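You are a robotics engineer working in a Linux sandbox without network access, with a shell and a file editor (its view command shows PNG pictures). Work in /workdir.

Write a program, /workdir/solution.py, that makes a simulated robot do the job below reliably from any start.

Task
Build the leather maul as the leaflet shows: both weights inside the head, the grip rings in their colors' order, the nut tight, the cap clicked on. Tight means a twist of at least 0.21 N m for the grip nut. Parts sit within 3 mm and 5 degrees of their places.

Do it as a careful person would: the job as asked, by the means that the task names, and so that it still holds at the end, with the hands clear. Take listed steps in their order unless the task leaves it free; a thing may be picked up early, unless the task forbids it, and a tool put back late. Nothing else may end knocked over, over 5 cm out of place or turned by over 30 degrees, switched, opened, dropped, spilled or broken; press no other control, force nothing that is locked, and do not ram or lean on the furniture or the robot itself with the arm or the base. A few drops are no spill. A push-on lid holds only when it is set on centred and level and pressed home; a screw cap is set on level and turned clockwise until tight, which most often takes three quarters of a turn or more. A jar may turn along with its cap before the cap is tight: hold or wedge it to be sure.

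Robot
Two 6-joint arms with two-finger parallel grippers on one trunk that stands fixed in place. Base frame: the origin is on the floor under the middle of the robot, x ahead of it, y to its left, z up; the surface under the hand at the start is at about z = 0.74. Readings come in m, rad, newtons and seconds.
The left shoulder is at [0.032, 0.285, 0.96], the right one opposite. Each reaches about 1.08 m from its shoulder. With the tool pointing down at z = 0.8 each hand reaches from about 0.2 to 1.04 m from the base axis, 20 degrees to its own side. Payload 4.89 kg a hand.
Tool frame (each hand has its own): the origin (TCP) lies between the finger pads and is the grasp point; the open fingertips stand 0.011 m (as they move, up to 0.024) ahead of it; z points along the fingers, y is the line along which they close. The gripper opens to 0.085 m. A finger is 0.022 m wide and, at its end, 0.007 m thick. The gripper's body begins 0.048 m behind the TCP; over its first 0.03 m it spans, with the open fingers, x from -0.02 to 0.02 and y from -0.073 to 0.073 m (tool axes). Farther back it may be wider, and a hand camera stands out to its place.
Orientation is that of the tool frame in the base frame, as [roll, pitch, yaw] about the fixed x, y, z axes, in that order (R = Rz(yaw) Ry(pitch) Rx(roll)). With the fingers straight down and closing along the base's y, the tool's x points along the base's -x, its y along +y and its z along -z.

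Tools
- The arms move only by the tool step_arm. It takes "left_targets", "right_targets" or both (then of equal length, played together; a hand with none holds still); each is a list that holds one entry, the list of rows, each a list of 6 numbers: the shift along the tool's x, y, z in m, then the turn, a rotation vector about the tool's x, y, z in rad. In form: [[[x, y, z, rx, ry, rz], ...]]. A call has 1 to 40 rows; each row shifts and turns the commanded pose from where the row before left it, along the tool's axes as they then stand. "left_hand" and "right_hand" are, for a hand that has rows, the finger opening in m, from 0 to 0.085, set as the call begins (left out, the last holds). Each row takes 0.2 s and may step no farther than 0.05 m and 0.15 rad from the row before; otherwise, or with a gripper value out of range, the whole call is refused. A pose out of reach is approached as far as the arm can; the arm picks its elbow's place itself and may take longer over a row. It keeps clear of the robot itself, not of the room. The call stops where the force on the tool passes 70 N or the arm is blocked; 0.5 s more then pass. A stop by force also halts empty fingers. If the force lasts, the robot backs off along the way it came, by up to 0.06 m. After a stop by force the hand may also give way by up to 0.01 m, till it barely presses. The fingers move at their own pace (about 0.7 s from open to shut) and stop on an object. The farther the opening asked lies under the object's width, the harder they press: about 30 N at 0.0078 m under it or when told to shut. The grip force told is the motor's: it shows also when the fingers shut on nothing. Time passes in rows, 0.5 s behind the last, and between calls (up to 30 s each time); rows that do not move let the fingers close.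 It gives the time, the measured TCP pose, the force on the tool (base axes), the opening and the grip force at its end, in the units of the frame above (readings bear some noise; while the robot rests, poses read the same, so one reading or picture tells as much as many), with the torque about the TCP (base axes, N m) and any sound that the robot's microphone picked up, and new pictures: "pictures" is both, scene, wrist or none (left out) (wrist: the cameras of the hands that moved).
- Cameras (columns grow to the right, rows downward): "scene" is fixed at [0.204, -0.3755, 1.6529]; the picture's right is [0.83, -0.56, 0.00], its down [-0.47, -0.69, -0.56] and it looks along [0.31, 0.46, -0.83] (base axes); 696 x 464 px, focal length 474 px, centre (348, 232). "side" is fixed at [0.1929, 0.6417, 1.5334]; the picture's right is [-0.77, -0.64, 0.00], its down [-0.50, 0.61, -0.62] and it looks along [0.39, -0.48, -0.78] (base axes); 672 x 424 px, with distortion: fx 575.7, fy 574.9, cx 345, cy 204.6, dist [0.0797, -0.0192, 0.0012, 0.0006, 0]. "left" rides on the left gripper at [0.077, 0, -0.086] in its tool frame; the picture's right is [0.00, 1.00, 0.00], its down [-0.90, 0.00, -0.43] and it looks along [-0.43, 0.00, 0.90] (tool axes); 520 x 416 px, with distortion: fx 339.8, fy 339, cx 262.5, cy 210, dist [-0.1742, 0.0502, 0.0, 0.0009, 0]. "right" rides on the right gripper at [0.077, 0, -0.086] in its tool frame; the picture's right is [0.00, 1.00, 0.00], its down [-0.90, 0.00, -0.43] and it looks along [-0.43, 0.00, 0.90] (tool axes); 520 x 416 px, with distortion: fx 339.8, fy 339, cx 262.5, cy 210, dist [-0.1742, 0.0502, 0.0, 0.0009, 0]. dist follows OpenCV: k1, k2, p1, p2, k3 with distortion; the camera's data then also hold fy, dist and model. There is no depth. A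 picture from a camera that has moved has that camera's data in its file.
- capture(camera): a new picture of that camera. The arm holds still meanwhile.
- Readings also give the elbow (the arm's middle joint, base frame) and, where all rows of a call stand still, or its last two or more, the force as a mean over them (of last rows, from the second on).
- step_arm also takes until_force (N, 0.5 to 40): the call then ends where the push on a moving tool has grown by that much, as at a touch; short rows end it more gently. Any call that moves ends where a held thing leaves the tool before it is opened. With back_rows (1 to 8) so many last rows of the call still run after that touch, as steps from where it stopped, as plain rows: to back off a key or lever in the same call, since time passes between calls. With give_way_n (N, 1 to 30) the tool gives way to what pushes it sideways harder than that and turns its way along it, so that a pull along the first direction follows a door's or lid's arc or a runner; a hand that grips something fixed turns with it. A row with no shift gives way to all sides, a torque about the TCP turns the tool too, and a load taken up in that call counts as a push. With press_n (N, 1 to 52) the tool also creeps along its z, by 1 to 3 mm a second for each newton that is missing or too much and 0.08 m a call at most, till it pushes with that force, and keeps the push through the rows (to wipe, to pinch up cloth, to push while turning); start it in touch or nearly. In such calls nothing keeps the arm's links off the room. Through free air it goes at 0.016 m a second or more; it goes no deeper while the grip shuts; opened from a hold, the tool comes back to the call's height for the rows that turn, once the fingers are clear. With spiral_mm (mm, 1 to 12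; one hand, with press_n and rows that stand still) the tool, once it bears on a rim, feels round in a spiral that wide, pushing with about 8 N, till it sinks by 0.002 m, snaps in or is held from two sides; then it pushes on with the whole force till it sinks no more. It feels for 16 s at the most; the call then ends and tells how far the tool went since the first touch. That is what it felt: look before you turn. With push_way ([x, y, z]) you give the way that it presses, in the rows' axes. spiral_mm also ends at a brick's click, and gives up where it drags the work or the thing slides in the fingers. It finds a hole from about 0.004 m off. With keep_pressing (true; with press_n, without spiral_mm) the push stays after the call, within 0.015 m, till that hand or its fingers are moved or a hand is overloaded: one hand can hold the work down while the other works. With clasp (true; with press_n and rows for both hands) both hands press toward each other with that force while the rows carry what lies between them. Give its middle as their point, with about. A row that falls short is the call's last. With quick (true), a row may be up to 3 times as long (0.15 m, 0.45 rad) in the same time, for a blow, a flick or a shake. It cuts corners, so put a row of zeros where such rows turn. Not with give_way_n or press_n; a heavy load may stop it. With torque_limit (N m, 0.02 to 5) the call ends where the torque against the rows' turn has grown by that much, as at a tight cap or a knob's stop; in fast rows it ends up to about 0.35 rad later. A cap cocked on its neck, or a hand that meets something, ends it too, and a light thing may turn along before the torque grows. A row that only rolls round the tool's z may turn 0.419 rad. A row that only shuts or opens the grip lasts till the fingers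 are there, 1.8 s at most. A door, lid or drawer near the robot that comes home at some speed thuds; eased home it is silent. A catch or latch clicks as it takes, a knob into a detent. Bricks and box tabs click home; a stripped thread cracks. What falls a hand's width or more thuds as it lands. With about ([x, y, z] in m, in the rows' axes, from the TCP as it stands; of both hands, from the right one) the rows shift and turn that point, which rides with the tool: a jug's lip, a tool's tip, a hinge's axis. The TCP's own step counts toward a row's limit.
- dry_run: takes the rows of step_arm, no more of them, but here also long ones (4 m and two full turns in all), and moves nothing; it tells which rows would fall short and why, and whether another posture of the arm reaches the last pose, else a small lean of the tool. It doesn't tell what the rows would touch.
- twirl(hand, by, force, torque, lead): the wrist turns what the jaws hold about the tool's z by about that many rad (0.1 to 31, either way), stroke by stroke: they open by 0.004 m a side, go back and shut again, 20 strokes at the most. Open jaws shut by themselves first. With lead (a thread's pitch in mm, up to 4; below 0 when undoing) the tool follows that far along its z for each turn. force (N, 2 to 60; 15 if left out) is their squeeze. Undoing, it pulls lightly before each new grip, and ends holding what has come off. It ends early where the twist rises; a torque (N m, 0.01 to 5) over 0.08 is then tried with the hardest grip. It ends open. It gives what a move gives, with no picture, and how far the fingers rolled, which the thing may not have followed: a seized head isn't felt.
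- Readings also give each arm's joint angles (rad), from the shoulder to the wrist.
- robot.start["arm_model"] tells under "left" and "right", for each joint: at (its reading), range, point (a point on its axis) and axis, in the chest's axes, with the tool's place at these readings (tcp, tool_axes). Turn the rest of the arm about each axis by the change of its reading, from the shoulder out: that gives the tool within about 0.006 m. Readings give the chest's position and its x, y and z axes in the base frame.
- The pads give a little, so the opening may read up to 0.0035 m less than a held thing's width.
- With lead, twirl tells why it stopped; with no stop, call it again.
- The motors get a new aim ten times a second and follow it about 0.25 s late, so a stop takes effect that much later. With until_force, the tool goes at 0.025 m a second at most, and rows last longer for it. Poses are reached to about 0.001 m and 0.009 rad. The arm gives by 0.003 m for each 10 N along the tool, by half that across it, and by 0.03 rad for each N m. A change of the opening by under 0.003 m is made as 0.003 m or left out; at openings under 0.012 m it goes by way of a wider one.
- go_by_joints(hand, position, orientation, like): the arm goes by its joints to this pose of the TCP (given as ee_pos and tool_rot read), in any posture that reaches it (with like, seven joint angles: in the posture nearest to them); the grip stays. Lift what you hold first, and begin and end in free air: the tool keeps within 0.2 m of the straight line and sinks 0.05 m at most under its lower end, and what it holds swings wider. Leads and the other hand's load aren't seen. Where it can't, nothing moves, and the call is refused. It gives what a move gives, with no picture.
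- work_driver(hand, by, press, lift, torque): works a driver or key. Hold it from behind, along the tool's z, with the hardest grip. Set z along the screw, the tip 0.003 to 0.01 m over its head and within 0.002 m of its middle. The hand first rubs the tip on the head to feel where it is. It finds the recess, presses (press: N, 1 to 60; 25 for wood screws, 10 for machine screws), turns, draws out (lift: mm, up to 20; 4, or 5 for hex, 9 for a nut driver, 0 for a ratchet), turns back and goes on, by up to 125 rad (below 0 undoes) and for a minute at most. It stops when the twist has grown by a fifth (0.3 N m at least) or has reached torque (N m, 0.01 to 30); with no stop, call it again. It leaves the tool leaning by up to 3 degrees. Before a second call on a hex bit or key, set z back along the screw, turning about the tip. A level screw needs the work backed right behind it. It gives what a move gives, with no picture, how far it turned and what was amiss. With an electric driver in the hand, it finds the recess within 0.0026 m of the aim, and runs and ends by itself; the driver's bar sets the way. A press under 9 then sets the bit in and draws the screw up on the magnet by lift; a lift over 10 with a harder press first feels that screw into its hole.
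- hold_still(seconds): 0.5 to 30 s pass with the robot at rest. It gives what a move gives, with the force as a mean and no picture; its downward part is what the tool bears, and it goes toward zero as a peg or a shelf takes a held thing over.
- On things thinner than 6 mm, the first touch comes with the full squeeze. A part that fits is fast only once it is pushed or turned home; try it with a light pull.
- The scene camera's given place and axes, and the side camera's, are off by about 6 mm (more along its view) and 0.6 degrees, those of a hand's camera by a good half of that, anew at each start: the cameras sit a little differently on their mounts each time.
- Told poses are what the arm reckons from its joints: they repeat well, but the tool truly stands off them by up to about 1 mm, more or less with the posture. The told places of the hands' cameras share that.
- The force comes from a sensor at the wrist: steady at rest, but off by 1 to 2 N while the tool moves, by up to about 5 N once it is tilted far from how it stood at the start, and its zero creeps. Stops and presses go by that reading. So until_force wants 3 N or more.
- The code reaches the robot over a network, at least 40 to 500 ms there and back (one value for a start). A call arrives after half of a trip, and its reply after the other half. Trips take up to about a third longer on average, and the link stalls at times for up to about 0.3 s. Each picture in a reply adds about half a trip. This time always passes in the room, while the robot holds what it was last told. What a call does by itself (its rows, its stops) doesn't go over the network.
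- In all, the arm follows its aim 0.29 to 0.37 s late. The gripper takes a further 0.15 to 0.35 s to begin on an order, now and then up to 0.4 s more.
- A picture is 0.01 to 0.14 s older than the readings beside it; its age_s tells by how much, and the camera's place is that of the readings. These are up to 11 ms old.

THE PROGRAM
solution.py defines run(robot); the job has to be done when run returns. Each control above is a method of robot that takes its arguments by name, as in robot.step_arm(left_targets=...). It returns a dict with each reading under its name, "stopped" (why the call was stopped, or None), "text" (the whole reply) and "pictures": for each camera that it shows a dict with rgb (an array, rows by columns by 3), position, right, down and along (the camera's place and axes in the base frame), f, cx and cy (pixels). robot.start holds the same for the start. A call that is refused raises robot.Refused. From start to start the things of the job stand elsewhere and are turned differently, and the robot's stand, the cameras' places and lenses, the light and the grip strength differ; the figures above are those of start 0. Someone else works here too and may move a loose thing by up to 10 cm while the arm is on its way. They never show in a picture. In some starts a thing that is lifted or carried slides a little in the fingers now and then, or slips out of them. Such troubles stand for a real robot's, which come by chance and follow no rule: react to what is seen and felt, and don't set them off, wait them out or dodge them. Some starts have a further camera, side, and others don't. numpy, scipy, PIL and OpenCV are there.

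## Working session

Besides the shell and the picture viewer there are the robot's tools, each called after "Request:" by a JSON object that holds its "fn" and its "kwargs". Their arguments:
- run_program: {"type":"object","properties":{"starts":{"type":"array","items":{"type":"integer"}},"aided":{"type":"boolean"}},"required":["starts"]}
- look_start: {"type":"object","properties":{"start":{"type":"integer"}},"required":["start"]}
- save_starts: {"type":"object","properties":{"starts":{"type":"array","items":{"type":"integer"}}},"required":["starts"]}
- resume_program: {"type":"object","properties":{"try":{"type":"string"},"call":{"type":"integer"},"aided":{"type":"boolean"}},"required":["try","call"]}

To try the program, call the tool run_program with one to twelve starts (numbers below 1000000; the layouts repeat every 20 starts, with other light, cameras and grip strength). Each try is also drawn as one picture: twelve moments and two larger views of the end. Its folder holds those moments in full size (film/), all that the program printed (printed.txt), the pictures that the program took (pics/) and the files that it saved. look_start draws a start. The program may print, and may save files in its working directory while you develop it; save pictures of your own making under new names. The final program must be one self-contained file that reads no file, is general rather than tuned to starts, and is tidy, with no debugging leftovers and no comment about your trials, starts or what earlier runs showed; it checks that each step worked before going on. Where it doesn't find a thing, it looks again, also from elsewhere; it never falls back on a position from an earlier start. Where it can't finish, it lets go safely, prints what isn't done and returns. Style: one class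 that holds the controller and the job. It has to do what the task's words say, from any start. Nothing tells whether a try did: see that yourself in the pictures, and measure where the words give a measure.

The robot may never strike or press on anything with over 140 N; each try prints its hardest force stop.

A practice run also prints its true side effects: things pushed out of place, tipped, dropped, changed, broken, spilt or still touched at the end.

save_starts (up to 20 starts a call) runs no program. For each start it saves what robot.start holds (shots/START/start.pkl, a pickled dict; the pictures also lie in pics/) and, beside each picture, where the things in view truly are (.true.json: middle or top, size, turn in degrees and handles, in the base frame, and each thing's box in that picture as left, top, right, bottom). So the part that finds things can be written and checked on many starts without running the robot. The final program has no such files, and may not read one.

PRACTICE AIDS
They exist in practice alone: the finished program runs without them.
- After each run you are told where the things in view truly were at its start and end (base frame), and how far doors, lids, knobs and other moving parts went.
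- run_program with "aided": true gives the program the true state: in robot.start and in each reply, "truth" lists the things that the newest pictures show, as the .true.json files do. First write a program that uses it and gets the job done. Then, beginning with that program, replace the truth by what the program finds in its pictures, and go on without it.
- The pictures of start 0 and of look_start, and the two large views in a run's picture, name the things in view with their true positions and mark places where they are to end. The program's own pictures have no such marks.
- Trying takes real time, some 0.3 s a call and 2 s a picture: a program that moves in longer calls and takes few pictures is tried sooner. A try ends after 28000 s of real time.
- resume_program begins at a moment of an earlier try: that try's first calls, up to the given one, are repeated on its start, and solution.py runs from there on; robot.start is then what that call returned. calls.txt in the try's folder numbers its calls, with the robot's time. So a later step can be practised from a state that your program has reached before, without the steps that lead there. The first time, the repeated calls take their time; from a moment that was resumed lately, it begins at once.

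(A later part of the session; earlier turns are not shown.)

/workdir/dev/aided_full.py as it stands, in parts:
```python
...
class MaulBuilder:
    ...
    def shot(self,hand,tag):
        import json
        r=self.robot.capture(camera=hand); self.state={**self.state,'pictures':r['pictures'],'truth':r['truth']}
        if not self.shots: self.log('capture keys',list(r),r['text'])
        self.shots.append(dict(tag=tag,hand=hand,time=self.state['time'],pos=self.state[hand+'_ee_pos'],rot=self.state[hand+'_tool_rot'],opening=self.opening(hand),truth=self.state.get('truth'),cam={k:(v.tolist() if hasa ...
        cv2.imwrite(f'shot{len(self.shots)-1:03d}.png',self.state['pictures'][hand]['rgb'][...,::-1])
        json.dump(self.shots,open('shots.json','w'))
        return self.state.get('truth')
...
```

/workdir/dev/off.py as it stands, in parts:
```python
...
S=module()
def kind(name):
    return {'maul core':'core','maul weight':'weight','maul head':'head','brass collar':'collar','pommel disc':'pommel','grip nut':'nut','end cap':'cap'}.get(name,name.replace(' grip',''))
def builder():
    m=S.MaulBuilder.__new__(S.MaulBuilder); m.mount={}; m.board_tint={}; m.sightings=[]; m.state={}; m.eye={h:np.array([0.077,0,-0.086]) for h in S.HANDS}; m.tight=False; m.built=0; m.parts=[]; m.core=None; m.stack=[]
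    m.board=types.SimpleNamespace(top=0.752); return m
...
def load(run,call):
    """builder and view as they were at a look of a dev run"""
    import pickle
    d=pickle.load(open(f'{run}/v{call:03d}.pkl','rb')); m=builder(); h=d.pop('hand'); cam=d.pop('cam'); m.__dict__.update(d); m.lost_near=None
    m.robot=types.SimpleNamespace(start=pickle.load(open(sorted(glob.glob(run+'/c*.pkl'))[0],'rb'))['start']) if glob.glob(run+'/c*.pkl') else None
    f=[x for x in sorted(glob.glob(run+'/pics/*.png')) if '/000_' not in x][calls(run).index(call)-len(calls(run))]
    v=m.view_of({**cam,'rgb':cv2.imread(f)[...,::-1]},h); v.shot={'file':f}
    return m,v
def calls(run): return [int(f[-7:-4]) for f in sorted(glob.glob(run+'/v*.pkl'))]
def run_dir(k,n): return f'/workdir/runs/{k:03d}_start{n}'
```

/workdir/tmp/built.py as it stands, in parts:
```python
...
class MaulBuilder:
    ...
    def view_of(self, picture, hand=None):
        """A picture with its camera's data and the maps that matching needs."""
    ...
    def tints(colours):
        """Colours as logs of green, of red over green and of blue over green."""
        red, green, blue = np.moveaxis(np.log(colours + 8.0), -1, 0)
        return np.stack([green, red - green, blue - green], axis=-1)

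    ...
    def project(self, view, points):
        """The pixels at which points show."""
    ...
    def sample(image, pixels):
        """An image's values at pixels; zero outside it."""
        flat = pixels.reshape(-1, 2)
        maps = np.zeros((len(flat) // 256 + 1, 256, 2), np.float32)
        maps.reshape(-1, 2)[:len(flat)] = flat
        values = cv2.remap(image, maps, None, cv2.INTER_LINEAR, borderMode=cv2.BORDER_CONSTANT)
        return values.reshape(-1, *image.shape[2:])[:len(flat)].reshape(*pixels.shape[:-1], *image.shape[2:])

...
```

```bash
cd /workdir; echo == 23; sed -n '/===== tighten/,$p' runs/013_start23/log.txt | head -60 | cut -c1-330; tail -5 runs/013_start23/calls.txt | cut -c1-300; sed -n 238,246p runs/013_start23/calls.txt | cut -c1-400
```

```text
== 23
[229 560s] ===== tighten
[230 564s]     l 10  [0.4991 0.4686 1.07   0.0004 0.002 ] F [0.6, -0.6, -0.8] op 0.0416 0.1 
[231 569s]     r 23  [ 0.585  -0.0024  0.7944 -1.8309  1.015 ] F [3.3, 1.0, 1.4] op 0.0723 0.1 
[232 573s]     r 15 {'until_force': 6} [ 0.6035  0.0659  0.7736 -1.8319  1.014 ] F [3.1, 0.9, 1.3] op 0.0723 0.0 
[233 576s]     r 2  [ 0.6035  0.0656  0.7736 -1.8316  1.01  ] F [3.2, 0.5, 1.4] op 0.0557 41.1 
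[234 580s]     l 10  [0.6081 0.0758 1.0278 0.0016 0.002 ] F [1.7, 0.1, -0.4] op 0.0387 0.2 
[235 582s] maul True 0.60 moved [0.6 0.  0. ] err [-0.7 -0.2 -0.1] tilt 0.0/0
[236 586s]     l 10 {'until_force': 6} [ 0.6068  0.0753  0.9813  0.0016 -0.002 ] F [1.5, 0.0, 0.3] op 0.0387 0.1 
[237 641s]     l 2  [ 0.6051  0.0751  1.0269  0.0695 -0.014 ] F [0.7, -0.4, -0.4] op 0.0419 0.1 
[238 644s]     l 10  [ 0.4998  0.4699  1.0701  0.0016 -0.002 ] F [0.7, 0.0, 0.1] op 0.0419 0.1 
[239 646s]     r 2  [ 0.6035  0.0655  0.7736 -1.8336  1.01  ] F [3.5, 0.5, 1.5] op 0.072 0.1 
[240 647s]     r 2  [ 0.5853 -0.0023  0.7946 -1.8352  1.013 ] F [3.3, 1.1, 0.9] op 0.072 0.0 
[240 647s] !! TROUBLE the controller broke the call off; the robot may have moved
[241 649s]     r 6  [ 0.5851 -0.0025  1.0285 -1.8337  1.011 ] F [3.1, 1.0, 1.2] op 0.072 0.1 
[241 649s] ===== tighten
[242 654s]     r 17  [ 0.5003 -0.4701  1.068   0.0004  0.    ] F [0.4, 0.1, -0.2] op 0.072 0.0 
[243 660s]     r 23  [ 0.5854 -0.0024  0.7957 -1.8299  1.017 ] F [2.9, 1.0, 1.8] op 0.072 0.1 
[244 664s]     r 15 {'until_force': 6} [ 0.604   0.0658  0.7727 -1.8298  1.009 ] F [3.3, 0.6, 1.3] op 0.072 0.0 
[245 666s]     r 2  [ 0.6037  0.0656  0.7727 -1.8362  1.009 ] F [3.7, 0.5, 1.2] op 0.0557 40.8 
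[246 669s]     l 10  [0.6057 0.0741 1.0302 0.0016 0.005 ] F [0.8, 0.2, 0.6] op 0.0387 0.1 
[247 671s] maul True 0.55 moved [ 0.  -0.5  0. ] err [-0.7 -0.7 -0.1] tilt 0.0/0
[248 674s]     l 10 {'until_force': 6} [ 0.607   0.075   0.981  -0.0056 -0.003 ] F [0.9, 0.1, 0.1] op 0.0387 0.0 
[249 727s] twirl {'hand': 'left', 'by': 12.5, 'force': 15, 'torque': 0.33, 'lead': 1.25} [ 0.6065  0.0746  0.98    0.0667 -0.006 ] [0.04, 0.11, 0.02] fingers rolled: 12.497 | strokes: 6
[250 773s] twirl {'hand': 'left', 'by': 12.5, 'force': 15, 'torque': 0.33, 'lead': 1.25} [ 0.6058  0.0736  0.9785 -3.0055  0.011 ] [-0.06, 0.09, 0.02] fingers rolled: 12.497 | strokes: 5
[251 799s] twirl {'hand': 'left', 'by': 12.5, 'force': 15, 'torque': 0.33, 'lead': 1.25} [ 0.6061  0.0742  0.9791  0.0856 -0.005 ] [0.03, 0.17, 0.03] fingers rolled: 0.803 | strokes: 2 | stopped: the twist at the wrist rose to the torque asked for
[252 812s] twirl {'hand': 'left', 'by': 12.5, 'force': 15, 'torque': 0.33, 'lead': 1.25} [ 0.6059  0.0744  0.9793  0.0086 -0.005 ] [-0.05, 0.07, 0.04] fingers rolled: 0.017 | strokes: 2 | stopped: the twist at the wrist rose to the torque asked for
[253 826s] twirl {'hand': 'left', 'by': 12.5, 'force': 15, 'torque': 0.33, 'lead': 1.25} [ 0.6057  0.0745  0.9795 -0.0685 -0.007 ] [0.04, 0.08, 0.04] fingers rolled: 0.0 | strokes: 2 | stopped: the twist at the wrist rose to the torque asked for
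[254 838s] twirl {'hand': 'left', 'by': 12.5, 'force': 15, 'torque': 0.33, 'lead': 1.25} [ 0.6056  0.0745  0.9796 -0.1555 -0.007 ] [-0.03, 0.14, 0.02] fingers rolled: 0.0 | strokes: 2 | stopped: the twist at the wrist rose to the torque asked for
[255 840s]     l 2  [ 0.6056  0.0742  1.0287 -0.1556 -0.003 ] F [0.3, -0.1, 0.4] op 0.0413 0.1 
[256 843s]     l 10  [ 0.4989  0.4699  1.0681  0.0016 -0.004 ] F [1.1, -1.0, 0.1] op 0.0413 0.0 
[257 845s]     r 2  [ 0.6036  0.0656  0.7727 -1.8351  1.009 ] F [3.1, 1.0, 1.2] op 0.072 0.1 
[258 846s]     r 2  [ 0.5856 -0.002   0.7944 -1.8376  1.016 ] F [3.2, 1.4, 1.2] op 0.072 0.1 
[258 846s] !! TROUBLE the nut does not come tight
[259 849s]     r 6  [ 0.5856 -0.0016  1.0286 -1.8352  1.013 ] F [3.6, 0.8, 0.9] op 0.072 0.0 
[259 849s] ===== tighten
[260 853s]     r 17  [ 0.5023 -0.4703  1.069   0.0066  0.005 ] F [0.6, -0.1, 0.0] op 0.072 0.0 
[261 859s]     r 23  [ 0.587  -0.0036  0.7938 -1.8322  1.012 ] F [3.5, 1.2, 1.8] op 0.072 0.1 
[262 863s]     r 15 {'until_force': 6} [ 0.6042  0.0644  0.7727 -1.8322  1.012 ] F [3.1, 0.4, 1.7] op 0.072 0.0 
[263 865s]     r 2  [ 0.6039  0.0643  0.7727 -1.8325  1.012 ] F [2.6, 0.8, 1.3] op 0.0557 40.8 
[264 869s]     l 10  [0.6068 0.0755 1.0297 0.0036 0.002 ] F [0.4, -0.2, 0.8] op 0.0413 0.0 
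[265 871s] maul True 0.53 moved [0.9 0.2 0. ] err [ 0.2 -0.5 -0.1] tilt 0.0/0
[266 875s]     l 11 {'until_force': 6} [ 0.6071  0.0753  0.976  -0.0056  0.003 ] F [0.8, -0.9, 0.3] op 0.0413 0.0 
[267 888s] twirl {'hand': 'left', 'by': 12.5, 'force': 15, 'torque': 0.33, 'lead': 1.25} [ 0.6069  0.0745  0.9765 -0.2476  0.002 ] [0.01, 0.1, 0.03] fingers rolled: 0.157 | strokes: 2 | stopped: the twist at the wrist rose to the torque asked for
[268 901s] twirl {'hand': 'left', 'by': 12.5, 'force': 15, 'torque': 0.33, 'lead': 1.25} [ 0.6068  0.0745  0.9766 -0.3136  0.002 ] [-0.02, 0.16, 0.03] fingers rolled: 0.0 | strokes: 2 | stopped: the twist at the wrist rose to the torque asked for
[269 914s] twirl {'hand': 'left', 'by': 12.5, 'force': 15, 'torque': 0.33, 'lead': 1.25} [ 0.6066  0.0745  0.9768 -0.3756  0.    ] [-0.05, 0.07, 0.03] fingers rolled: 0.0 | strokes: 2 | stopped: the twist at the wrist rose to the torque asked for
[270 928s] twirl {'hand': 'left', 'by': 12.5, 'force': 15, 'torque': 0.33, 'lead': 1.25} [ 0.6065  0.0745  0.9769 -0.4416 -0.    ] [-0.02, 0.06, 0.04] fingers rolled: 0.0 | strokes: 2 | stopped: the twist at the wrist rose to the torque asked for
[271 941s] twirl {'hand': 'left', 'by': 12.5, 'force': 15, 'torque': 0.33, 'lead': 1.25} [ 0.6064  0.0743  0.977  -0.4936  0.    ] [0.03, 0.03, 0.02] fingers rolled: 0.0 | strokes: 2 | stopped: the twist at the wrist rose to the torque asked for
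[272 954s] twirl {'hand': 'left', 'by': 12.5, 'force': 15, 'torque': 0.33, 'lead': 1.25} [ 0.6064  0.0744  0.9771 -0.5336 -0.    ] [0.0, -0.01, 0.02] fingers rolled: 0.0 | strokes: 2 | stopped: the twist at the wrist rose to the torque asked for
[273 956s]     l 2  [ 0.6062  0.0747  1.0287 -0.5336 -0.    ] F [0.6, -0.3, -0.2] op 0.0413 0.1 
[274 959s]     l 10  [0.4988 0.4693 1.068  0.0016 0.002 ] F [0.6, -0.9, 1.1] op 0.0413 0.0 
[275 961s]     r 2  [ 0.6038  0.0644  0.7727 -1.8333  1.011 ] F [3.8, 0.8, 1.5] op 0.072 0.0 
[276 962s]     r 2  [ 0.5859 -0.0024  0.7951 -1.8344  1.014 ] F [3.4, 1.4, 1.0] op 0.072 0.1 
[276 962s] !! TROUBLE the nut does not come tight
[277 964s]     r 6  [ 0.5865 -0.0026  1.028  -1.832   1.011 ] F [3.2, 1.2, 1.5] op 0.072 0.0 
[277 964s] ===== tighten
[278 969s]     r 17  [ 0.4984 -0.4696  1.0693  0.0016  0.    ] F [0.8, 0.0, 0.2] op 0.072 0.0 
[279 975s]     r 23  [ 0.5892 -0.0029  0.7937 -1.8382  1.011 ] F [3.4, 0.8, 1.2] op 0.072 0.1 
[280 979s]     r 15 {'until_force': 6} [ 0.6042  0.0641  0.7735 -1.8292  1.011 ] F [3.1, 1.0, 1.5] op 0.072 0.1 
[281 981s]     r 2  [ 0.6041  0.064   0.7735 -1.8287  1.011 ] F [3.6, 0.6, 1.2] op 0.0557 41.1 
[282 985s]     l 10  [0.6077 0.0757 1.0286 0.0016 0.    ] F [1.1, 0.1, 1.1] op 0.0413 0.0 
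346 1414.5 s step_arm
347 1416.3 s step_arm
348 1417.7 s step_arm
349 1420.0 s step_arm
350 1424.6 s step_arm
238 643.8 s step_arm
239 645.7 s step_arm
240 647.1 s step_arm
241 649.3 s step_arm
242 653.7 s step_arm
243 659.5 s step_arm
244 663.5 s step_arm
245 666.2 s step_arm
246 669.4 s step_arm
```

```bash
cd /workdir; echo == 25; head -75 runs/013_start25/log.txt | tail -58 | cut -c1-260
```

```text
== 25
[20 85s] ===== pick weight left [ 0. 53.] [0.5758 0.1684 0.7463] [-0.1073  0.0061  0.9942]
[21 90s]     l 13  [ 0.5862  0.1681  0.8312 -0.0013  0.929 ] F [-1.2, 0.9, 2.0] op 0.0444 0.0 
[22 91s] !! gone ['weight']
[22 91s] review weight 0.24809369216304444 err [ 0.8  0.4 -5.7] tilt 6.2/0
[22 91s] !! TROUBLE the weight is no longer where it was
[23 93s]     l 5  [ 0.586   0.1688  1.0291 -0.0013  0.921 ] F [-1.0, 1.9, 1.8] op 0.0444 0.0 
[23 93s] !! search ['weight', 'black ring']
[24 96s]     l 10  [ 0.577   0.1687  1.0512 -0.8744  0.262 ] F [0.4, 0.6, 0.5] op 0.0852 0.0 
[26 102s]     l 15  [0.5753 0.1679 1.0527 0.875  0.26  ] F [-0.3, -0.2, 0.8] op 0.0852 0.1 
[27 103s] stock 2 views 3 s missing [] ['weight [0.584 0.169 0.748] [-0.43 -0.02  0.9 ] 0.52', 'black ring [0.675 0.1   0.74 ] [0. 0. 1.] 0.47']
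[27 103s] ===== pick weight left [96. 55.] [ 0.5797 -0.0181  0.7459] [-0.0377  0.3618  0.9315]
[28 138s]     l 14  [ 0.5781 -0.0003  0.8282  1.6766  0.96  ] F [-0.6, -0.8, 2.0] op 0.0444 0.1 
[29 139s] review weight 0.6535400925723719 err [ 1.1 -3.5 -5.9] tilt 17.4/0
[30 143s]     l 12 {'until_force': 8} [0.5763 0.0037 0.7741 1.7112 0.967 ] F [-0.7, -1.1, 2.4] op 0.0444 0.6 stopped in row 12 (left hand): the force on the tool changed by as much as was asked; the commanded pose now lies on the row's line, as far along as th
[30 143s] !! TROUBLE the fingers met something beside the weight
[31 145s]     l 6  [0.5762 0.003  1.0283 1.7122 0.965 ] F [0.0, -0.4, 0.6] op 0.0444 0.2 
[31 145s] !! search []
[32 151s]     l 22  [ 0.5789 -0.0147  1.0524 -0.8737  0.265 ] F [0.1, 0.2, 0.9] op 0.0852 0.1 
[34 156s]     l 14  [ 0.579  -0.0146  1.0523  0.8735  0.262 ] F [-0.3, 0.4, 0.3] op 0.0852 0.0 
[35 158s] stock 2 views 0 s missing [] []
[35 158s] ===== pick weight left [30. 53.] [0.576 0.171 0.747] [-0.0363 -0.0047  0.9993]
[36 162s]     l 11  [0.5852 0.1778 0.8317 0.5273 0.925 ] F [-0.3, 1.2, 1.9] op 0.0444 0.0 
[37 163s] review weight 0.6509852720051952 err [ 1.2  0.8 -5. ] tilt 2.1/0
[38 167s]     l 13 {'until_force': 8} [0.5851 0.175  0.7737 0.5193 0.927 ] F [-2.6, 0.6, 6.9] op 0.0444 0.5 
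[39 168s] review weight 0.5093994234706062 err [ 0.2  0.8 -5. ] tilt 2.1/0
[40 170s]     l 1 {'until_force': 8} [0.5851 0.1751 0.7736 0.5229 0.93  ] F [-2.9, 0.7, 11.3] op 0.0444 0.0 
[41 173s]     l 2  [0.5861 0.1756 0.7748 0.5315 0.929 ] F [-0.9, 3.0, 14.5] op 0.03 42.9 
[42 176s]     l 11  [0.7234 0.0352 1.0261 0.7816 0.957 ] F [-1.8, 0.6, 1.2] op 0.03 42.5 
[43 178s] held 0.74 slid [ 2.9  0.6 -2.6] err [ 0.5  1.1 -0.8] tilt 1.2/2
[43 178s] maul True 0.64 moved [1.3 1.8 0. ] err [ 1.9  1.6 -0.2] tilt 0.0/0
[44 180s]     l 5  [ 0.6071 -0.0818  1.0104  0.7861  0.941 ] F [-1.8, -0.4, 1.3] op 0.03 42.7 
[45 189s]     l 40 {'until_force': 4.0} [ 0.6091 -0.0797  0.8144  0.7845  0.934 ] F [-2.5, -0.3, 1.8] op 0.03 43.2 
[46 192s]     l 7 {'until_force': 4.0} [ 0.6091 -0.0795  0.7832  0.7841  0.936 ] F [-1.9, 0.0, 2.5] op 0.03 43.2 stopped in row 7 (left hand): the force on the tool changed by as much as was asked; the commanded pose now lies on the row's line, as far along as
[46 192s] lower met -0.5 aim 0.008
[47 194s]     l 2  [ 0.6091 -0.0795  0.7832  0.7841  0.936 ] F [-1.7, 0.3, 1.6] op 0.0439 0.1 
[48 196s]     l 6  [ 0.6083 -0.0794  1.0289  0.7803  0.931 ] F [-1.6, -0.2, 1.8] op 0.0439 0.0 
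[49 198s]     l 4  [0.7255 0.0366 1.031  0.7885 0.963 ] F [-1.4, -1.0, 1.5] op 0.0439 0.0 
[50 199s] maul True 0.60 moved [2.2 1.2 0. ] err [ 2.   0.8 -0.2] tilt 0.0/0
[50 199s] seat 0.66 0.0 err [ 2.  -0.2 -0.2] tilt 0.0/0
[50 199s] ===== pick weight left [30. 53.] [ 0.5775 -0.0146  0.7452] [-0.0143  0.0725  0.9973]
[51 203s]     l 9  [ 0.5885 -0.007   0.8291  0.5207  0.923 ] F [-1.9, 0.2, 1.9] op 0.0439 0.1 
[52 204s] review weight 0.586650079528241 err [ 0.2 -0.6 -6.8] tilt 4.2/0
[53 208s]     l 13 {'until_force': 8} [ 0.5875 -0.0019  0.7741  0.5223  0.923 ] F [-1.7, 1.0, 3.7] op 0.0439 0.0 stopped in row 13 (left hand): the force on the tool changed by as much as was asked; the commanded pose now lies on the row's line, as far along a
[53 208s] !! TROUBLE the fingers met something beside the weight
[54 210s]     l 6  [ 0.5877 -0.0012  1.0297  0.5243  0.918 ] F [-1.4, -0.2, 2.2] op 0.0439 0.0 
[54 210s] !! search []
[55 214s]     l 13  [ 0.5778 -0.0094  1.051  -0.8729  0.26  ] F [0.4, 0.3, 1.3] op 0.0852 0.0 
[57 220s]     l 15  [ 0.5776 -0.0096  1.052   0.8736  0.267 ] F [-0.2, -0.6, 2.1] op 0.0852 0.0 
[58 221s] stock 2 views 0 s missing [] []
[58 221s] ===== pick weight left [30. 53.] [ 0.5795 -0.0083  0.7452] [-0.0143  0.0725  0.9973]
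[59 225s]     l 11  [0.5907 0.0004 0.8302 0.5257 0.923 ] F [-1.1, 0.5, 2.4] op 0.0439 0.1 
[60 226s] review weight 0.5936181749674907 err [ 0.2 -0.8 -6.8] tilt 4.2/0
[61 231s]     l 13 {'until_force': 8} [ 0.5876 -0.0029  0.774   0.5245  0.925 ] F [-1.2, 1.4, 3.4] op 0.0439 0.1 stopped in row 13 (left hand): the force on the tool changed by as much as was asked; the commanded pose now lies on the row's line, as far along a
[61 231s] !! TROUBLE the fingers met something beside the weight
[62 233s]     l 6  [ 0.5879 -0.0019  1.0287  0.526   0.92  ] F [-1.1, 0.1, 2.2] op 0.0439 0.1 
[62 233s] !! search []
[63 237s]     l 13  [ 0.5778 -0.0095  1.0523 -0.8744  0.266 ] F [0.2, 0.3, 1.2] op 0.0852 0.1 
[65 242s]     l 14  [ 0.5777 -0.0099  1.0507  0.8722  0.265 ] F [-0.8, -0.4, 1.0] op 0.0852 0.1 
```

```bash
cd /workdir; head -18 runs/013_start25/log.txt | cut -c1-1500; for n in 24 35 23; do grep -n -B1 -A1 'twirl' runs/013_start$n/calls.txt | head -12 | tr '\n' ';'; echo; done; grep -i -h -m3 'broke\|refus' runs/013_start23/*.txt | cut -c1-300; ls runs/013_start23 | grep -v pkl
```

```text
[1 2s]     r 2  [ 0.4995 -0.4702  1.0693 -0.0006  0.    ] F [-0.5, 0.6, -0.1] op 0.0852 0.1 
[2 5s]     l 11  [ 0.6966  0.0279  1.0521 -1.3972  0.265 ] F [-1.0, 0.3, 1.3] op 0.0852 0.0 
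[4 10s]     l 11  [0.6786 0.1684 1.052  0.0002 0.258 ] F [-0.7, -0.3, 1.0] op 0.0852 0.0 
[6 15s]     l 12  [0.6989 0.2306 1.0512 1.4037 0.267 ] F [-1.0, -1.7, -0.1] op 0.0852 0.1 
[8 20s]     l 11  [ 0.5003  0.4707  1.0697 -0.0016  0.    ] F [-0.1, -1.1, 0.8] op 0.0852 0.1 
[9 23s]     r 11  [ 0.6941 -0.1731  1.0521  1.3972  0.262 ] F [0.0, -0.3, -0.7] op 0.0852 0.1 
[11 28s]     r 11  [ 0.6736 -0.3147  1.052   0.0047  0.258 ] F [-1.1, -0.2, -0.7] op 0.0852 0.1 
[13 33s]     r 12  [ 0.6923 -0.3756  1.0527 -1.3999  0.26  ] F [-0.6, 0.6, 0.1] op 0.0852 0.1 
[14 34s] stock 6 views 23 s missing ['black ring'] ['red ring [ 0.526 -0.209  0.749] [-0.57 -0.    0.82] 0.79', 'collar [ 0.699 -0.062  0.749] [-0.01  0.16  0.99] 0.62', 'brown ring [0.826 0.03  0.751] [ 0.3  -0.03  0.95] 0.61', 'weight [0.576 0.168 0.746] [-0.11  0.01  0.99] 0.56', 'weight [ 0.578 -0.017  0.746] [-0.03  0.34  0.94] 0.56', 'pommel [0.731 0.003 0.749] [-0.02  0.21  0.98] 0.50']
[15 66s]     r 11  [ 0.4994 -0.4692  1.0678 -0.0036 -0.002 ] F [0.2, 0.1, -0.5] op 0.0852 0.1 
[16 70s]     r 12  [ 0.7873 -0.382   0.8122  0.0036  0.002 ] F [0.2, 0.4, 0.3] op 0.0204 0.1 
[17 73s]     r 24 {'until_force': 4} [ 0.7875 -0.3819  0.7759  0.0036  0.002 ] F [-0.8, 0.9, 0.6] op 0.0204 0.1 stopped in row 15 (right hand): the force on the tool changed by as much as was asked; the commanded pose now lies on the row's line, as far along as the tool got
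[18 75s]     r 1  [ 0.7872 -0.3835  0.8116 -0.0046  0.    ] F [0.1, 0.2, -0.9] op 0.0204 0.2 
[18 75s] board top 0.75182 [ 0.695 -0.281] [0.1626 0.197 ]
[18 75s] stock 6 views 6 s missing ['black ring'] ['red ring [ 0.526 -0.209  0.749] [-0.57 -0.    0.82] 0.79', 'collar [ 0.699 -0.062  0.749] [-0.01  0.16  0.99] 0.62', 'brown ring [0.826 0.03  0.751] [ 0.3  -0.03  0.95] 0.61', 'weight [0.576 0.168 0.746] [-0.11  0.01  0.99] 0.56', 'weight [ 0.578 -0.017  0.746] [-0.03  0.34  0.94] 0.56', 'pommel [0.731 0.003 0.749] [-0.02  0.21  0.98] 0.50']
[19 83s]     r 5  [ 0.7871 -0.3834  1.0292 -0.0036 -0.004 ] F [0.0, 0.4, -1.1] op 0.0204 0.0 
[20 85s]     r 7  [ 0.5001 -0.47    1.069  -0.0036 -0.002 ] F [-0.3, 0.6, -0.1] op 0.0204 0.1 
[20 85s] ===== pick weight left [ 0. 53.] [0.5758 0.1684 0.7463] [-0.1073  0.0061  0.9942]
267-267 656.3 s step_arm;268:268 710.7 s twirl;269:269 765.4 s twirl;270:270 782.0 s twirl;271:271 804.2 s twirl;272:272 816.9 s twirl;273:273 829.8 s twirl;274-274 831.1 s step_arm;--;285-285 863.3 s step_arm;286:286 876.3 s twirl;287:287 888.8 s twirl;
256-256 684.5 s step_arm;257:257 739.6 s twirl;258:258 794.5 s twirl;259:259 811.2 s twirl;260:260 824.4 s twirl;261:261 838.0 s twirl;262:262 851.2 s twirl;263-263 852.6 s step_arm;--;274-274 884.4 s step_arm;275:275 897.7 s twirl;276:276 912.4 s twirl;
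248-248 674.1 s step_arm;249:249 727.4 s twirl;250:250 772.8 s twirl;251:251 799.0 s twirl;252:252 812.2 s twirl;253:253 825.5 s twirl;254:254 838.4 s twirl;255-255 839.9 s step_arm;--;266-266 875.1 s step_arm;267:267 888.2 s twirl;268:268 901.0 s twirl;
[240 647s] !! TROUBLE the controller broke the call off; the robot may have moved
built 14 tight False t 1425 cpu 45 top 0.7519; 240:TROUBLE the controller broke the call off; the robot may have moved; 258:TROUBLE the nut does not come tight; 276:TROUBLE the nut does not come tight; 294:TROUBLE the nut does not come tight; 312:TROUBLE the nut does not come tight; 330:TROUBLE the 
calls.txt
film
film.png
log.txt
pics
printed.txt
solution.py
```

View /workdir/runs/013_start25/film.png

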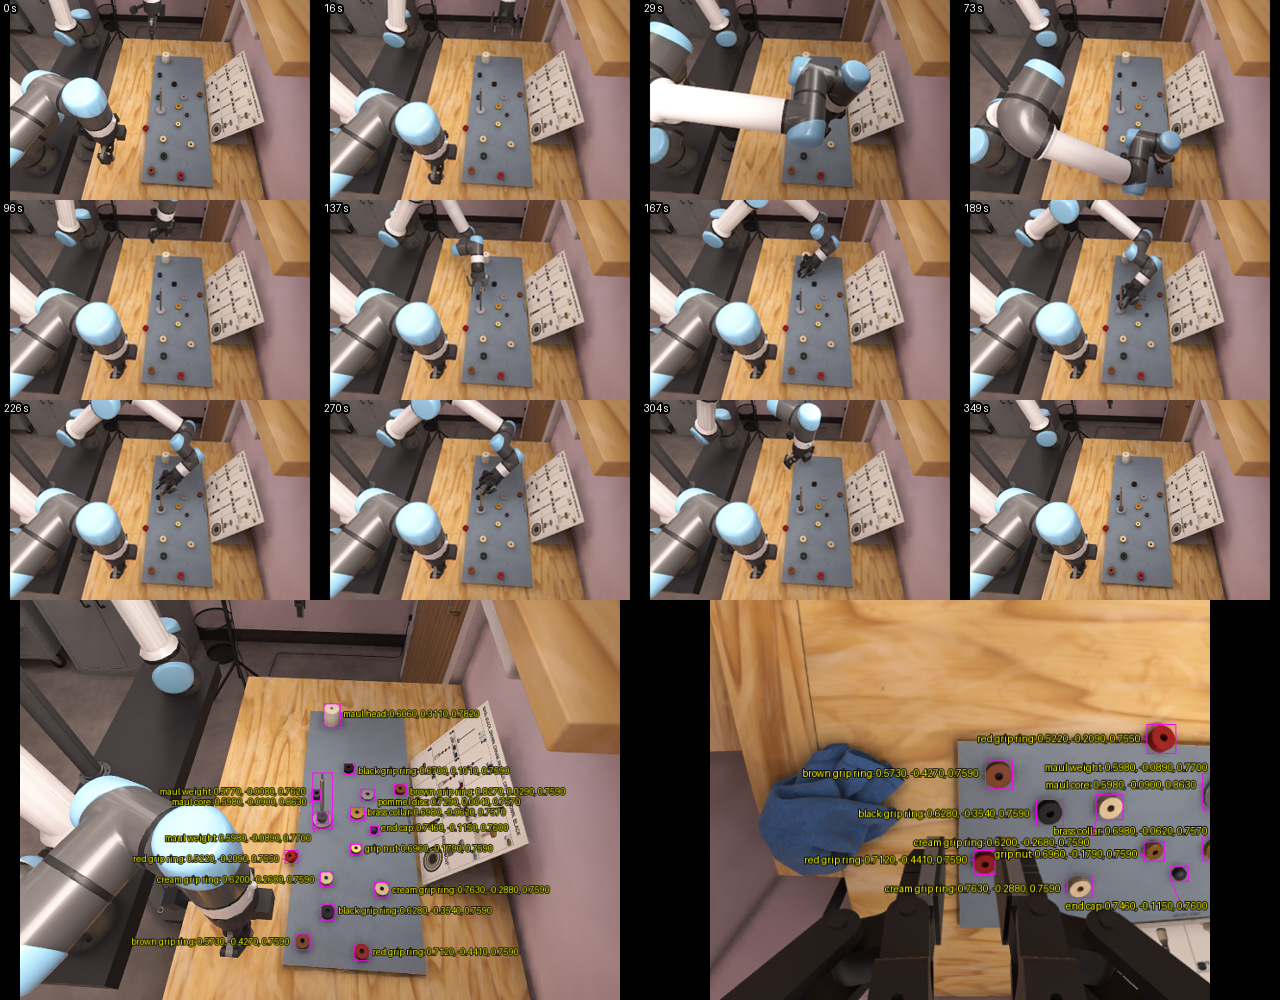

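```bash
cd /workdir; cat > tmp/b1.py <<'E'
import sys; sys.path.insert(0,'dev')
from off import *
r=run_dir(13,25); ims=[]
for c in calls(r)[:6]:
    m,v=load(r,c); t=m.tints(v.image)
    im=cv2.imread(v.shot['file']); mk=im.copy(); mk[v.board]=(0,255,0)
    ims.append(np.vstack([im,mk])); print(c,v.hand,v.board.mean(),v.tint)
cv2.imwrite('tmp/o.png',cv2.resize(np.hstack(ims),None,fx=0.5,fy=0.5))
m,v=load(r,calls(r)[0]); t=m.tints(v.image); print(t[100:300:50,100:450:100])
E
python3 tmp/b1.py
```

```text
3 left 0.026178809171597633 [ 4.95  0.14 -0.09]
5 left 0.015269045857988165 [ 4.97  0.15 -0.11]
7 left 0.003656619822485207 [ 4.94  0.18 -0.13]
10 right 0.43052422337278107 [ 4.83 -0.04  0.09]
12 right 0.36927237426035503 [ 4.82 -0.04  0.09]
14 right 0.31157082100591715 [ 4.85 -0.04  0.09]
[[[ 5.22  0.32 -0.53]
  [ 4.99  0.02  0.  ]
  [ 4.92  0.02 -0.01]
  [ 4.87  0.02  0.01]]

 [[ 5.29  0.28 -0.5 ]
  [ 4.99  0.01 -0.  ]
  [ 4.94  0.02  0.  ]
  [ 4.9   0.03 -0.  ]]

 [[ 5.16  0.34 -0.52]
  [ 4.98  0.01 -0.01]
  [ 4.87  0.02  0.01]
  [ 4.59  0.27 -0.37]]

 [[ 5.18  0.33 -0.56]
  [ 4.97  0.02  0.01]
  [ 4.99  0.01  0.  ]
  [ 4.65  0.23 -0.24]]]
```

View /workdir/tmp/o.png

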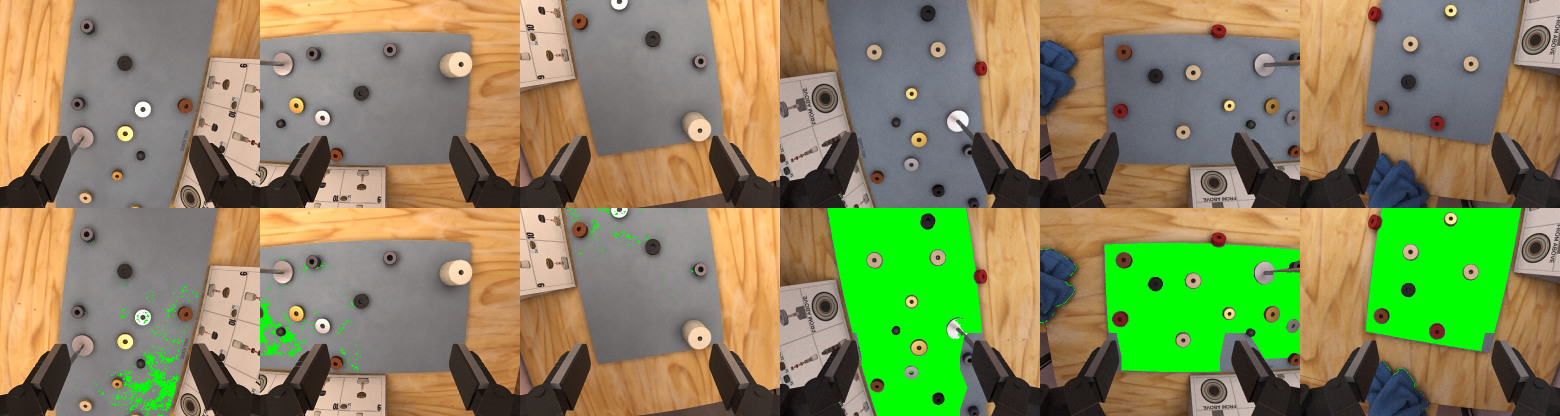

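```bash
cd /workdir; ls runs | sed 's/_start.*//' | sort | uniq -c | tr '\n' ' '; ls shots | tr '\n' ' '; cat > tmp/b2.py <<'E'
import sys; sys.path.insert(0,'dev')
from off import *
ims=[]
for n in range(20):
    f=f'shots/{n}/pics/000_right.png'; g=f'shots/{n}/pics/000_scene.png'
    ims.append(cv2.resize(cv2.imread(g),(312,208)))
cv2.imwrite('tmp/o.png',np.vstack([np.hstack(ims[i:i+5]) for i in range(0,20,5)]))
E
python3 tmp/b2.py
```

```text
      1 002       1 003       1 004       4 005       8 006       1 007       1 008       1 009      10 010       1 011       1 012      12 013 0 1 10 11 12 13 14 15 16 17 18 19 2 3 4 5 6 7 8 9 
```

View /workdir/tmp/o.png

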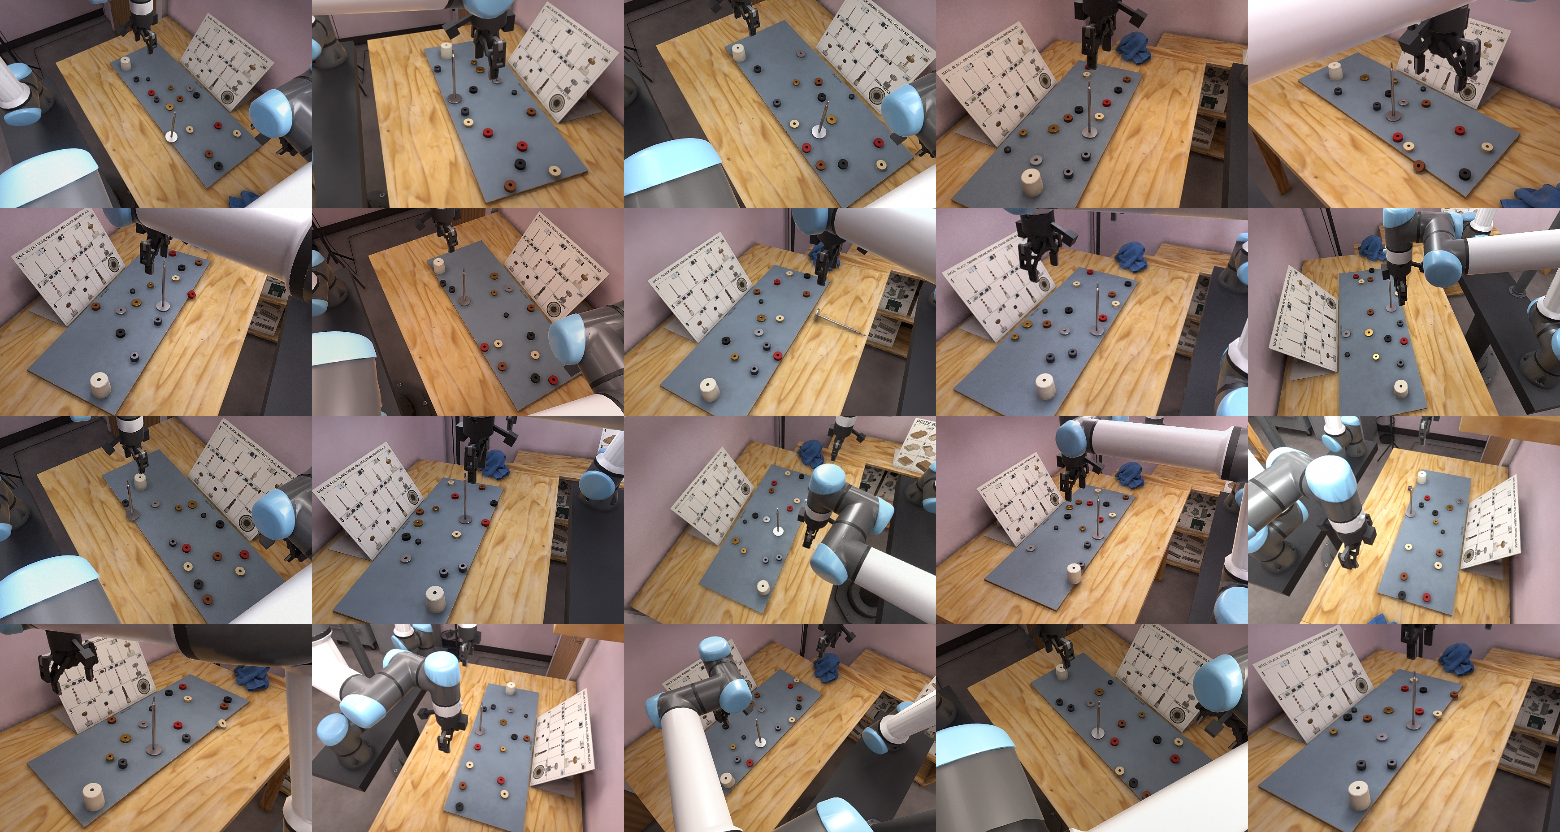

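Request:
{"fn": "save_starts", "kwargs": {"starts": [100,101,102,103,104,105,106,107,108,109,110,111,112,113,114,115,116,117,118,119]}}

```text
shots/100: start.pkl, pics/000_scene.true.json, pics/000_right.true.json, pics/000_left.true.json, pics/000_side.true.json
shots/101: start.pkl, pics/000_scene.true.json, pics/000_right.true.json, pics/000_left.true.json, pics/000_side.true.json
shots/102: start.pkl, pics/000_scene.true.json, pics/000_right.true.json, pics/000_left.true.json, pics/000_side.true.json
shots/103: start.pkl, pics/000_scene.true.json, pics/000_right.true.json, pics/000_left.true.json, pics/000_side.true.json
shots/104: start.pkl, pics/000_scene.true.json, pics/000_right.true.json, pics/000_left.true.json, pics/000_side.true.json
shots/105: start.pkl, pics/000_scene.true.json, pics/000_right.true.json, pics/000_left.true.json, pics/000_side.true.json
shots/106: start.pkl, pics/000_scene.true.json, pics/000_right.true.json, pics/000_left.true.json, pics/000_side.true.json
shots/107: start.pkl, pics/000_scene.true.json, pics/000_right.true.json, pics/000_left.true.json, pics/000_side.true.json
shots/108: start.pkl, pics/000_scene.true.json, pics/000_right.true.json, pics/000_left.true.json, pics/000_side.true.json
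shots/109: start.pkl, pics/000_scene.true.json, pics/000_right.true.json, pics/000_left.true.json, pics/000_side.true.json
shots/110: start.pkl, pics/000_scene.true.json, pics/000_right.true.json, pics/000_left.true.json, pics/000_side.true.json
shots/111: start.pkl, pics/000_scene.true.json, pics/000_right.true.json, pics/000_left.true.json, pics/000_side.true.json
shots/112: start.pkl, pics/000_scene.true.json, pics/000_right.true.json, pics/000_left.true.json, pics/000_side.true.json
shots/113: start.pkl, pics/000_scene.true.json, pics/000_right.true.json, pics/000_left.true.json, pics/000_side.true.json
shots/114: start.pkl, pics/000_scene.true.json, pics/000_right.true.json, pics/000_left.true.json, pics/000_side.true.json
shots/115: start.pkl, pics/000_scene.true.json, pics/000_right.true.json, pics/000_left.true.json, pics/000_side.true.json
shots/116: start.pkl, pics/000_scene.true.json, pics/000_right.true.json, pics/000_left.true.json, pics/000_side.true.json
shots/117: start.pkl, pics/000_scene.true.json, pics/000_right.true.json, pics/000_left.true.json, pics/000_side.true.json
shots/118: start.pkl, pics/000_scene.true.json, pics/000_right.true.json, pics/000_left.true.json, pics/000_side.true.json
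shots/119: start.pkl, pics/000_scene.true.json, pics/000_right.true.json, pics/000_left.true.json, pics/000_side.true.json
```

```bash
cd /workdir; cat > tmp/b3.py <<'E'
import sys,pickle; sys.path.insert(0,'dev')
from off import *
from scipy.spatial import Delaunay
rows=[]
def pics():
    for d in sorted(glob.glob('shots/*')): yield d,int(d.split('/')[-1])
    for d in sorted(glob.glob('runs/013_*')): yield d,int(d.split('start')[-1])
for d,n in pics():
    th=[]
    for f in glob.glob(f'shots/{n%20}/pics/*.true.json'): th+=json.load(open(f))['things']
    P=np.array([t['centre'][:2] for t in th if kind(t['name']) in S.HEIGHT and t['tilt']<2]); D=Delaunay(P)
    g=np.mgrid[0.3:1:0.01,-0.6:0.6:0.01].reshape(2,-1).T; inside=g[D.find_simplex(g)>=0]
    wood=g[(g[:,0]<P[:,0].min()-0.06)&(g[:,0]>P[:,0].min()-0.15)&(abs(g[:,1])<0.3)]
    for f in sorted(glob.glob(d+'/pics/000_*.png')):
        c=json.load(open(f[:-4]+'.json')); m=builder(); v=m.view_of({**c,'rgb':cv2.imread(f)[...,::-1]})
        out=[]
        for pts in (inside,wood):
            px=m.project(v,np.c_[pts,np.full(len(pts),0.75)]); ok=m.sample(v.free,px)>0
            t=m.tints(m.sample(v.image,px[ok])); t=t[t[:,0]>4.0]
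            out.append(np.median(t,axis=0) if len(t)>60 else np.full(3,np.nan))
        rows.append((n,f.split('_')[-1][:-4],*out))
B=np.array([r[2] for r in rows]); W=np.array([r[3] for r in rows]); hand=np.array([r[1] in('left','right') for r in rows])
for nm,sel in (('hand',hand),('fixed',~hand)):
    ok=sel&~np.isnan(B[:,0]); print(nm,ok.sum()); print(np.percentile(np.c_[B[ok],B[ok,2]-B[ok,1]],[0,2,10,50,90,98,100],axis=0))
    ok&=~np.isnan(W[:,0]); print('wood-board',np.percentile((W-B)[ok],[5,50,95],axis=0))
E
OMP_NUM_THREADS=1 python3 tmp/b3.py
```

```text
hand 104
[[ 4.55 -0.1  -0.01 -0.05]
 [ 4.67 -0.09  0.   -0.02]
 [ 4.74 -0.07  0.04  0.05]
 [ 4.87 -0.04  0.08  0.12]
 [ 5.06 -0.    0.1   0.17]
 [ 5.16  0.03  0.11  0.19]
 [ 5.26  0.06  0.12  0.2 ]]
wood-board [[ 0.27  0.13 -0.51]
 [ 0.34  0.27 -0.47]
 [ 0.42  0.29 -0.42]]
fixed 104
[[ 4.57 -0.09  0.01 -0.04]
 [ 4.66 -0.09  0.03  0.  ]
 [ 4.73 -0.08  0.04  0.05]
 [ 4.87 -0.04  0.07  0.12]
 [ 4.99  0.01  0.1   0.17]
 [ 5.08  0.03  0.12  0.2 ]
 [ 5.14  0.06  0.14  0.22]]
wood-board [[ 0.25  0.2  -0.51]
 [ 0.33  0.27 -0.48]
 [ 0.39  0.29 -0.41]]
```

```bash
cd /workdir; for n in 22 24 27 28 30 31 32 33 34 35; do echo "== $n grip $(grep -m1 -B8 'held' runs/013_start$n/log.txt | grep -o 'op 0.0[0-9]* [0-9.]*' | tail -1)"; grep 'twirl' runs/013_start$n/log.txt | head -5 | sed "s/{'hand': '\(.\)[^}]*}/\1/" | cut -c1-190; done
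```

```text
== 22 grip op 0.0294 40.8
[248 622s] twirl r [ 0.6317 -0.1192  0.9792  0.0696 -0.01  ] [0.08, 0.22, 0.0] fingers rolled: 12.497 | strokes: 6
[249 676s] twirl r [ 0.6318 -0.1189  0.9773  0.1434 -0.009 ] [0.17, 0.17, -0.02] fingers rolled: 12.497 | strokes: 6
[250 731s] twirl r [ 0.632  -0.1184  0.9757  0.2284 -0.009 ] [0.13, 0.2, -0.01] fingers rolled: 12.497 | strokes: 6
[251 759s] twirl r [ 0.632  -0.1185  0.9752  0.6106 -0.001 ] [0.18, 0.18, -0.01] fingers rolled: 2.635 | strokes: 4 | stopped: the twist at the wrist rose to the torque asked for
== 24 grip op 0.0289 34.3
[268 711s] twirl r [ 0.634  -0.0102  0.9795  0.0766 -0.002 ] [0.04, 0.0, 0.02] fingers rolled: 12.497 | strokes: 6
[269 765s] twirl r [ 0.6331 -0.0101  0.9764  0.1556 -0.002 ] [0.02, 0.05, 0.01] fingers rolled: 12.497 | strokes: 6
[270 782s] twirl r [ 0.6329 -0.0101  0.9759 -2.0925 -0.016 ] [0.04, 0.01, 0.02] fingers rolled: 1.379 | strokes: 3 | stopped: the twist at the wrist rose to the torque asked for
[271 804s] twirl r [ 0.633  -0.0099  0.9761  0.9287  0.015 ] [0.04, 0.0, 0.0] fingers rolled: 0.0 | strokes: 2 | stopped: the twist at the wrist rose to the torque asked for
[272 817s] twirl r [ 0.633  -0.01    0.9761  0.8167  0.018 ] [0.07, 0.02, 0.01] fingers rolled: 0.0 | strokes: 2 | stopped: the twist at the wrist rose to the torque asked for
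== 27 grip op 0.0288 31.3
[257 720s] twirl r [ 0.7178 -0.1716  0.9796  0.0626 -0.007 ] [0.03, 0.07, 0.0] fingers rolled: 12.497 | strokes: 6
[258 773s] twirl r [ 0.7183 -0.1715  0.9775  0.1441 -0.024 ] [0.03, 0.07, -0.01] fingers rolled: 12.497 | strokes: 6
[259 828s] twirl r [ 0.7177 -0.1713  0.9761  0.212  -0.028 ] [0.0, 0.03, 0.0] fingers rolled: 12.497 | strokes: 6
[260 845s] twirl r [ 0.7172 -0.1709  0.976   0.4377 -0.032 ] [-0.05, 0.12, 0.01] fingers rolled: 0.628 | strokes: 2 | stopped: the twist at the wrist rose to the torque asked for
== 28 grip op 0.0296 25.4
[235 621s] twirl r [ 0.5146  0.0864  0.9788  0.0756 -0.008 ] [0.0, -0.06, -0.01] fingers rolled: 12.497 | strokes: 6
[236 675s] twirl r [ 0.5141  0.0859  0.9775  0.1405 -0.017 ] [-0.03, -0.03, 0.03] fingers rolled: 12.497 | strokes: 6
[237 729s] twirl r [ 0.5134  0.0865  0.9756  0.2124 -0.017 ] [0.02, -0.05, 0.02] fingers rolled: 12.497 | strokes: 6
[238 745s] twirl r [ 0.5136  0.0866  0.9754  0.3964 -0.012 ] [-0.07, -0.08, -0.02] fingers rolled: 0.698 | strokes: 2 | stopped: the twist at the wrist rose to the torque asked for
== 30 grip op 0.0297 34.4
[240 566s] twirl l [0.4912 0.176  0.9793 0.0685 0.009 ] [-0.01, 0.06, -0.02] fingers rolled: 12.497 | strokes: 6
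[241 619s] twirl l [0.491  0.1757 0.9774 0.1391 0.019 ] [0.04, 0.08, 0.0] fingers rolled: 12.497 | strokes: 6
[242 672s] twirl l [0.4913 0.1752 0.9763 0.2129 0.019 ] [-0.02, 0.03, -0.01] fingers rolled: 12.497 | strokes: 6
[243 687s] twirl l [0.4916 0.1757 0.9765 0.293  0.019 ] [0.03, 0.01, -0.01] fingers rolled: 0.803 | strokes: 2 | stopped: the twist at the wrist rose to the torque asked for
== 31 grip op 0.0301 28.1
[234 568s] twirl r [ 0.5782 -0.1632  0.9795  0.0716 -0.    ] [-0.07, 0.11, 0.01] fingers rolled: 12.497 | strokes: 6
[235 622s] twirl r [ 0.5781 -0.1631  0.9783  0.1395 -0.004 ] [-0.03, 0.03, 0.03] fingers rolled: 12.497 | strokes: 6
[236 676s] twirl r [ 0.5779 -0.1629  0.9763  0.2176  0.    ] [-0.15, 0.02, 0.02] fingers rolled: 12.497 | strokes: 6
[237 693s] twirl r [ 0.5784 -0.1625  0.9761  0.0525 -0.005 ] [0.12, 0.14, 0.01] fingers rolled: 0.89 | strokes: 2 | stopped: the twist at the wrist rose to the torque asked for
== 32 grip op 0.03 19.6
[237 598s] twirl l [0.7098 0.0637 0.98   0.0546 0.004 ] [0.04, 0.01, -0.03] fingers rolled: 12.497 | strokes: 6
[238 650s] twirl l [0.7098 0.0634 0.977  0.1165 0.01  ] [0.05, 0.04, -0.02] fingers rolled: 12.497 | strokes: 6
[239 694s] twirl l [ 0.7104  0.0629  0.9744 -2.9677 -0.01  ] [-0.07, -0.02, -0.02] fingers rolled: 12.497 | strokes: 5
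[240 758s] twirl l [ 0.71    0.063   0.9717 -1.2966  0.017 ] [0.04, 0.04, -0.02] fingers rolled: 8.482 | strokes: 7 | stopped: it turns too hard, or the strokes slip, at about 0.27 N m
[241 798s] twirl l [ 0.7098  0.0625  0.9718 -1.0037  0.012 ] [-0.07, 0.05, -0.04] fingers rolled: 3.194 | strokes: 5 | stopped: the twist at the wrist rose to the torque asked for
== 33 grip op 0.0291 32.2
[243 584s] twirl r [0.6218 0.0318 0.9785 0.0747 0.007 ] [-0.05, 0.18, -0.03] fingers rolled: 12.497 | strokes: 6
[244 640s] twirl r [0.6223 0.0316 0.9756 0.1487 0.007 ] [-0.06, 0.16, -0.04] fingers rolled: 12.497 | strokes: 6
[245 697s] twirl r [0.6216 0.0321 0.9739 0.2269 0.011 ] [-0.01, 0.02, -0.03] fingers rolled: 12.497 | strokes: 6
[246 713s] twirl r [0.6219 0.0326 0.9739 0.4749 0.017 ] [-0.01, 0.11, -0.01] fingers rolled: 0.628 | strokes: 2 | stopped: the twist at the wrist rose to the torque asked for
== 34 grip op 0.03 23.5
[261 629s] twirl l [ 0.5576  0.0196  0.9786 -3.0806 -0.    ] [-0.04, -0.08, 0.0] fingers rolled: 12.497 | strokes: 5
[262 682s] twirl l [ 0.5578  0.0199  0.9764 -3.0126 -0.002 ] [0.03, -0.07, 0.01] fingers rolled: 12.497 | strokes: 5
[263 734s] twirl l [ 0.5572  0.02    0.9741 -2.9446  0.002 ] [-0.07, -0.08, 0.0] fingers rolled: 12.497 | strokes: 5
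[264 770s] twirl l [ 0.5581  0.0199  0.9742 -0.0816  0.002 ] [-0.04, -0.08, 0.01] fingers rolled: 3.334 | strokes: 4 | stopped: the twist at the wrist rose to the torque asked for
== 35 grip op 0.0293 34.8
[257 740s] twirl l [ 0.6033  0.1733  0.9793  0.0785 -0.012 ] [0.01, -0.06, -0.02] fingers rolled: 12.497 | strokes: 6
[258 794s] twirl l [ 0.6021  0.1732  0.9772  0.1526 -0.012 ] [0.09, -0.02, 0.01] fingers rolled: 12.497 | strokes: 6
[259 811s] twirl l [ 0.6026  0.173   0.9771  0.2256 -0.012 ] [0.08, -0.08, 0.01] fingers rolled: 0.803 | strokes: 2 | stopped: the twist at the wrist rose to the torque asked for
[260 824s] twirl l [ 0.6024  0.1731  0.9771  0.0726 -0.013 ] [0.03, -0.17, -0.02] fingers rolled: 0.0 | strokes: 2 | stopped: the twist at the wrist rose to the torque asked for
[261 838s] twirl l [ 0.6023  0.1731  0.9771 -0.0346 -0.012 ] [0.24, -0.15, 0.0] fingers rolled: 0.0 | strokes: 2 | stopped: the twist at the wrist rose to the torque asked for
```

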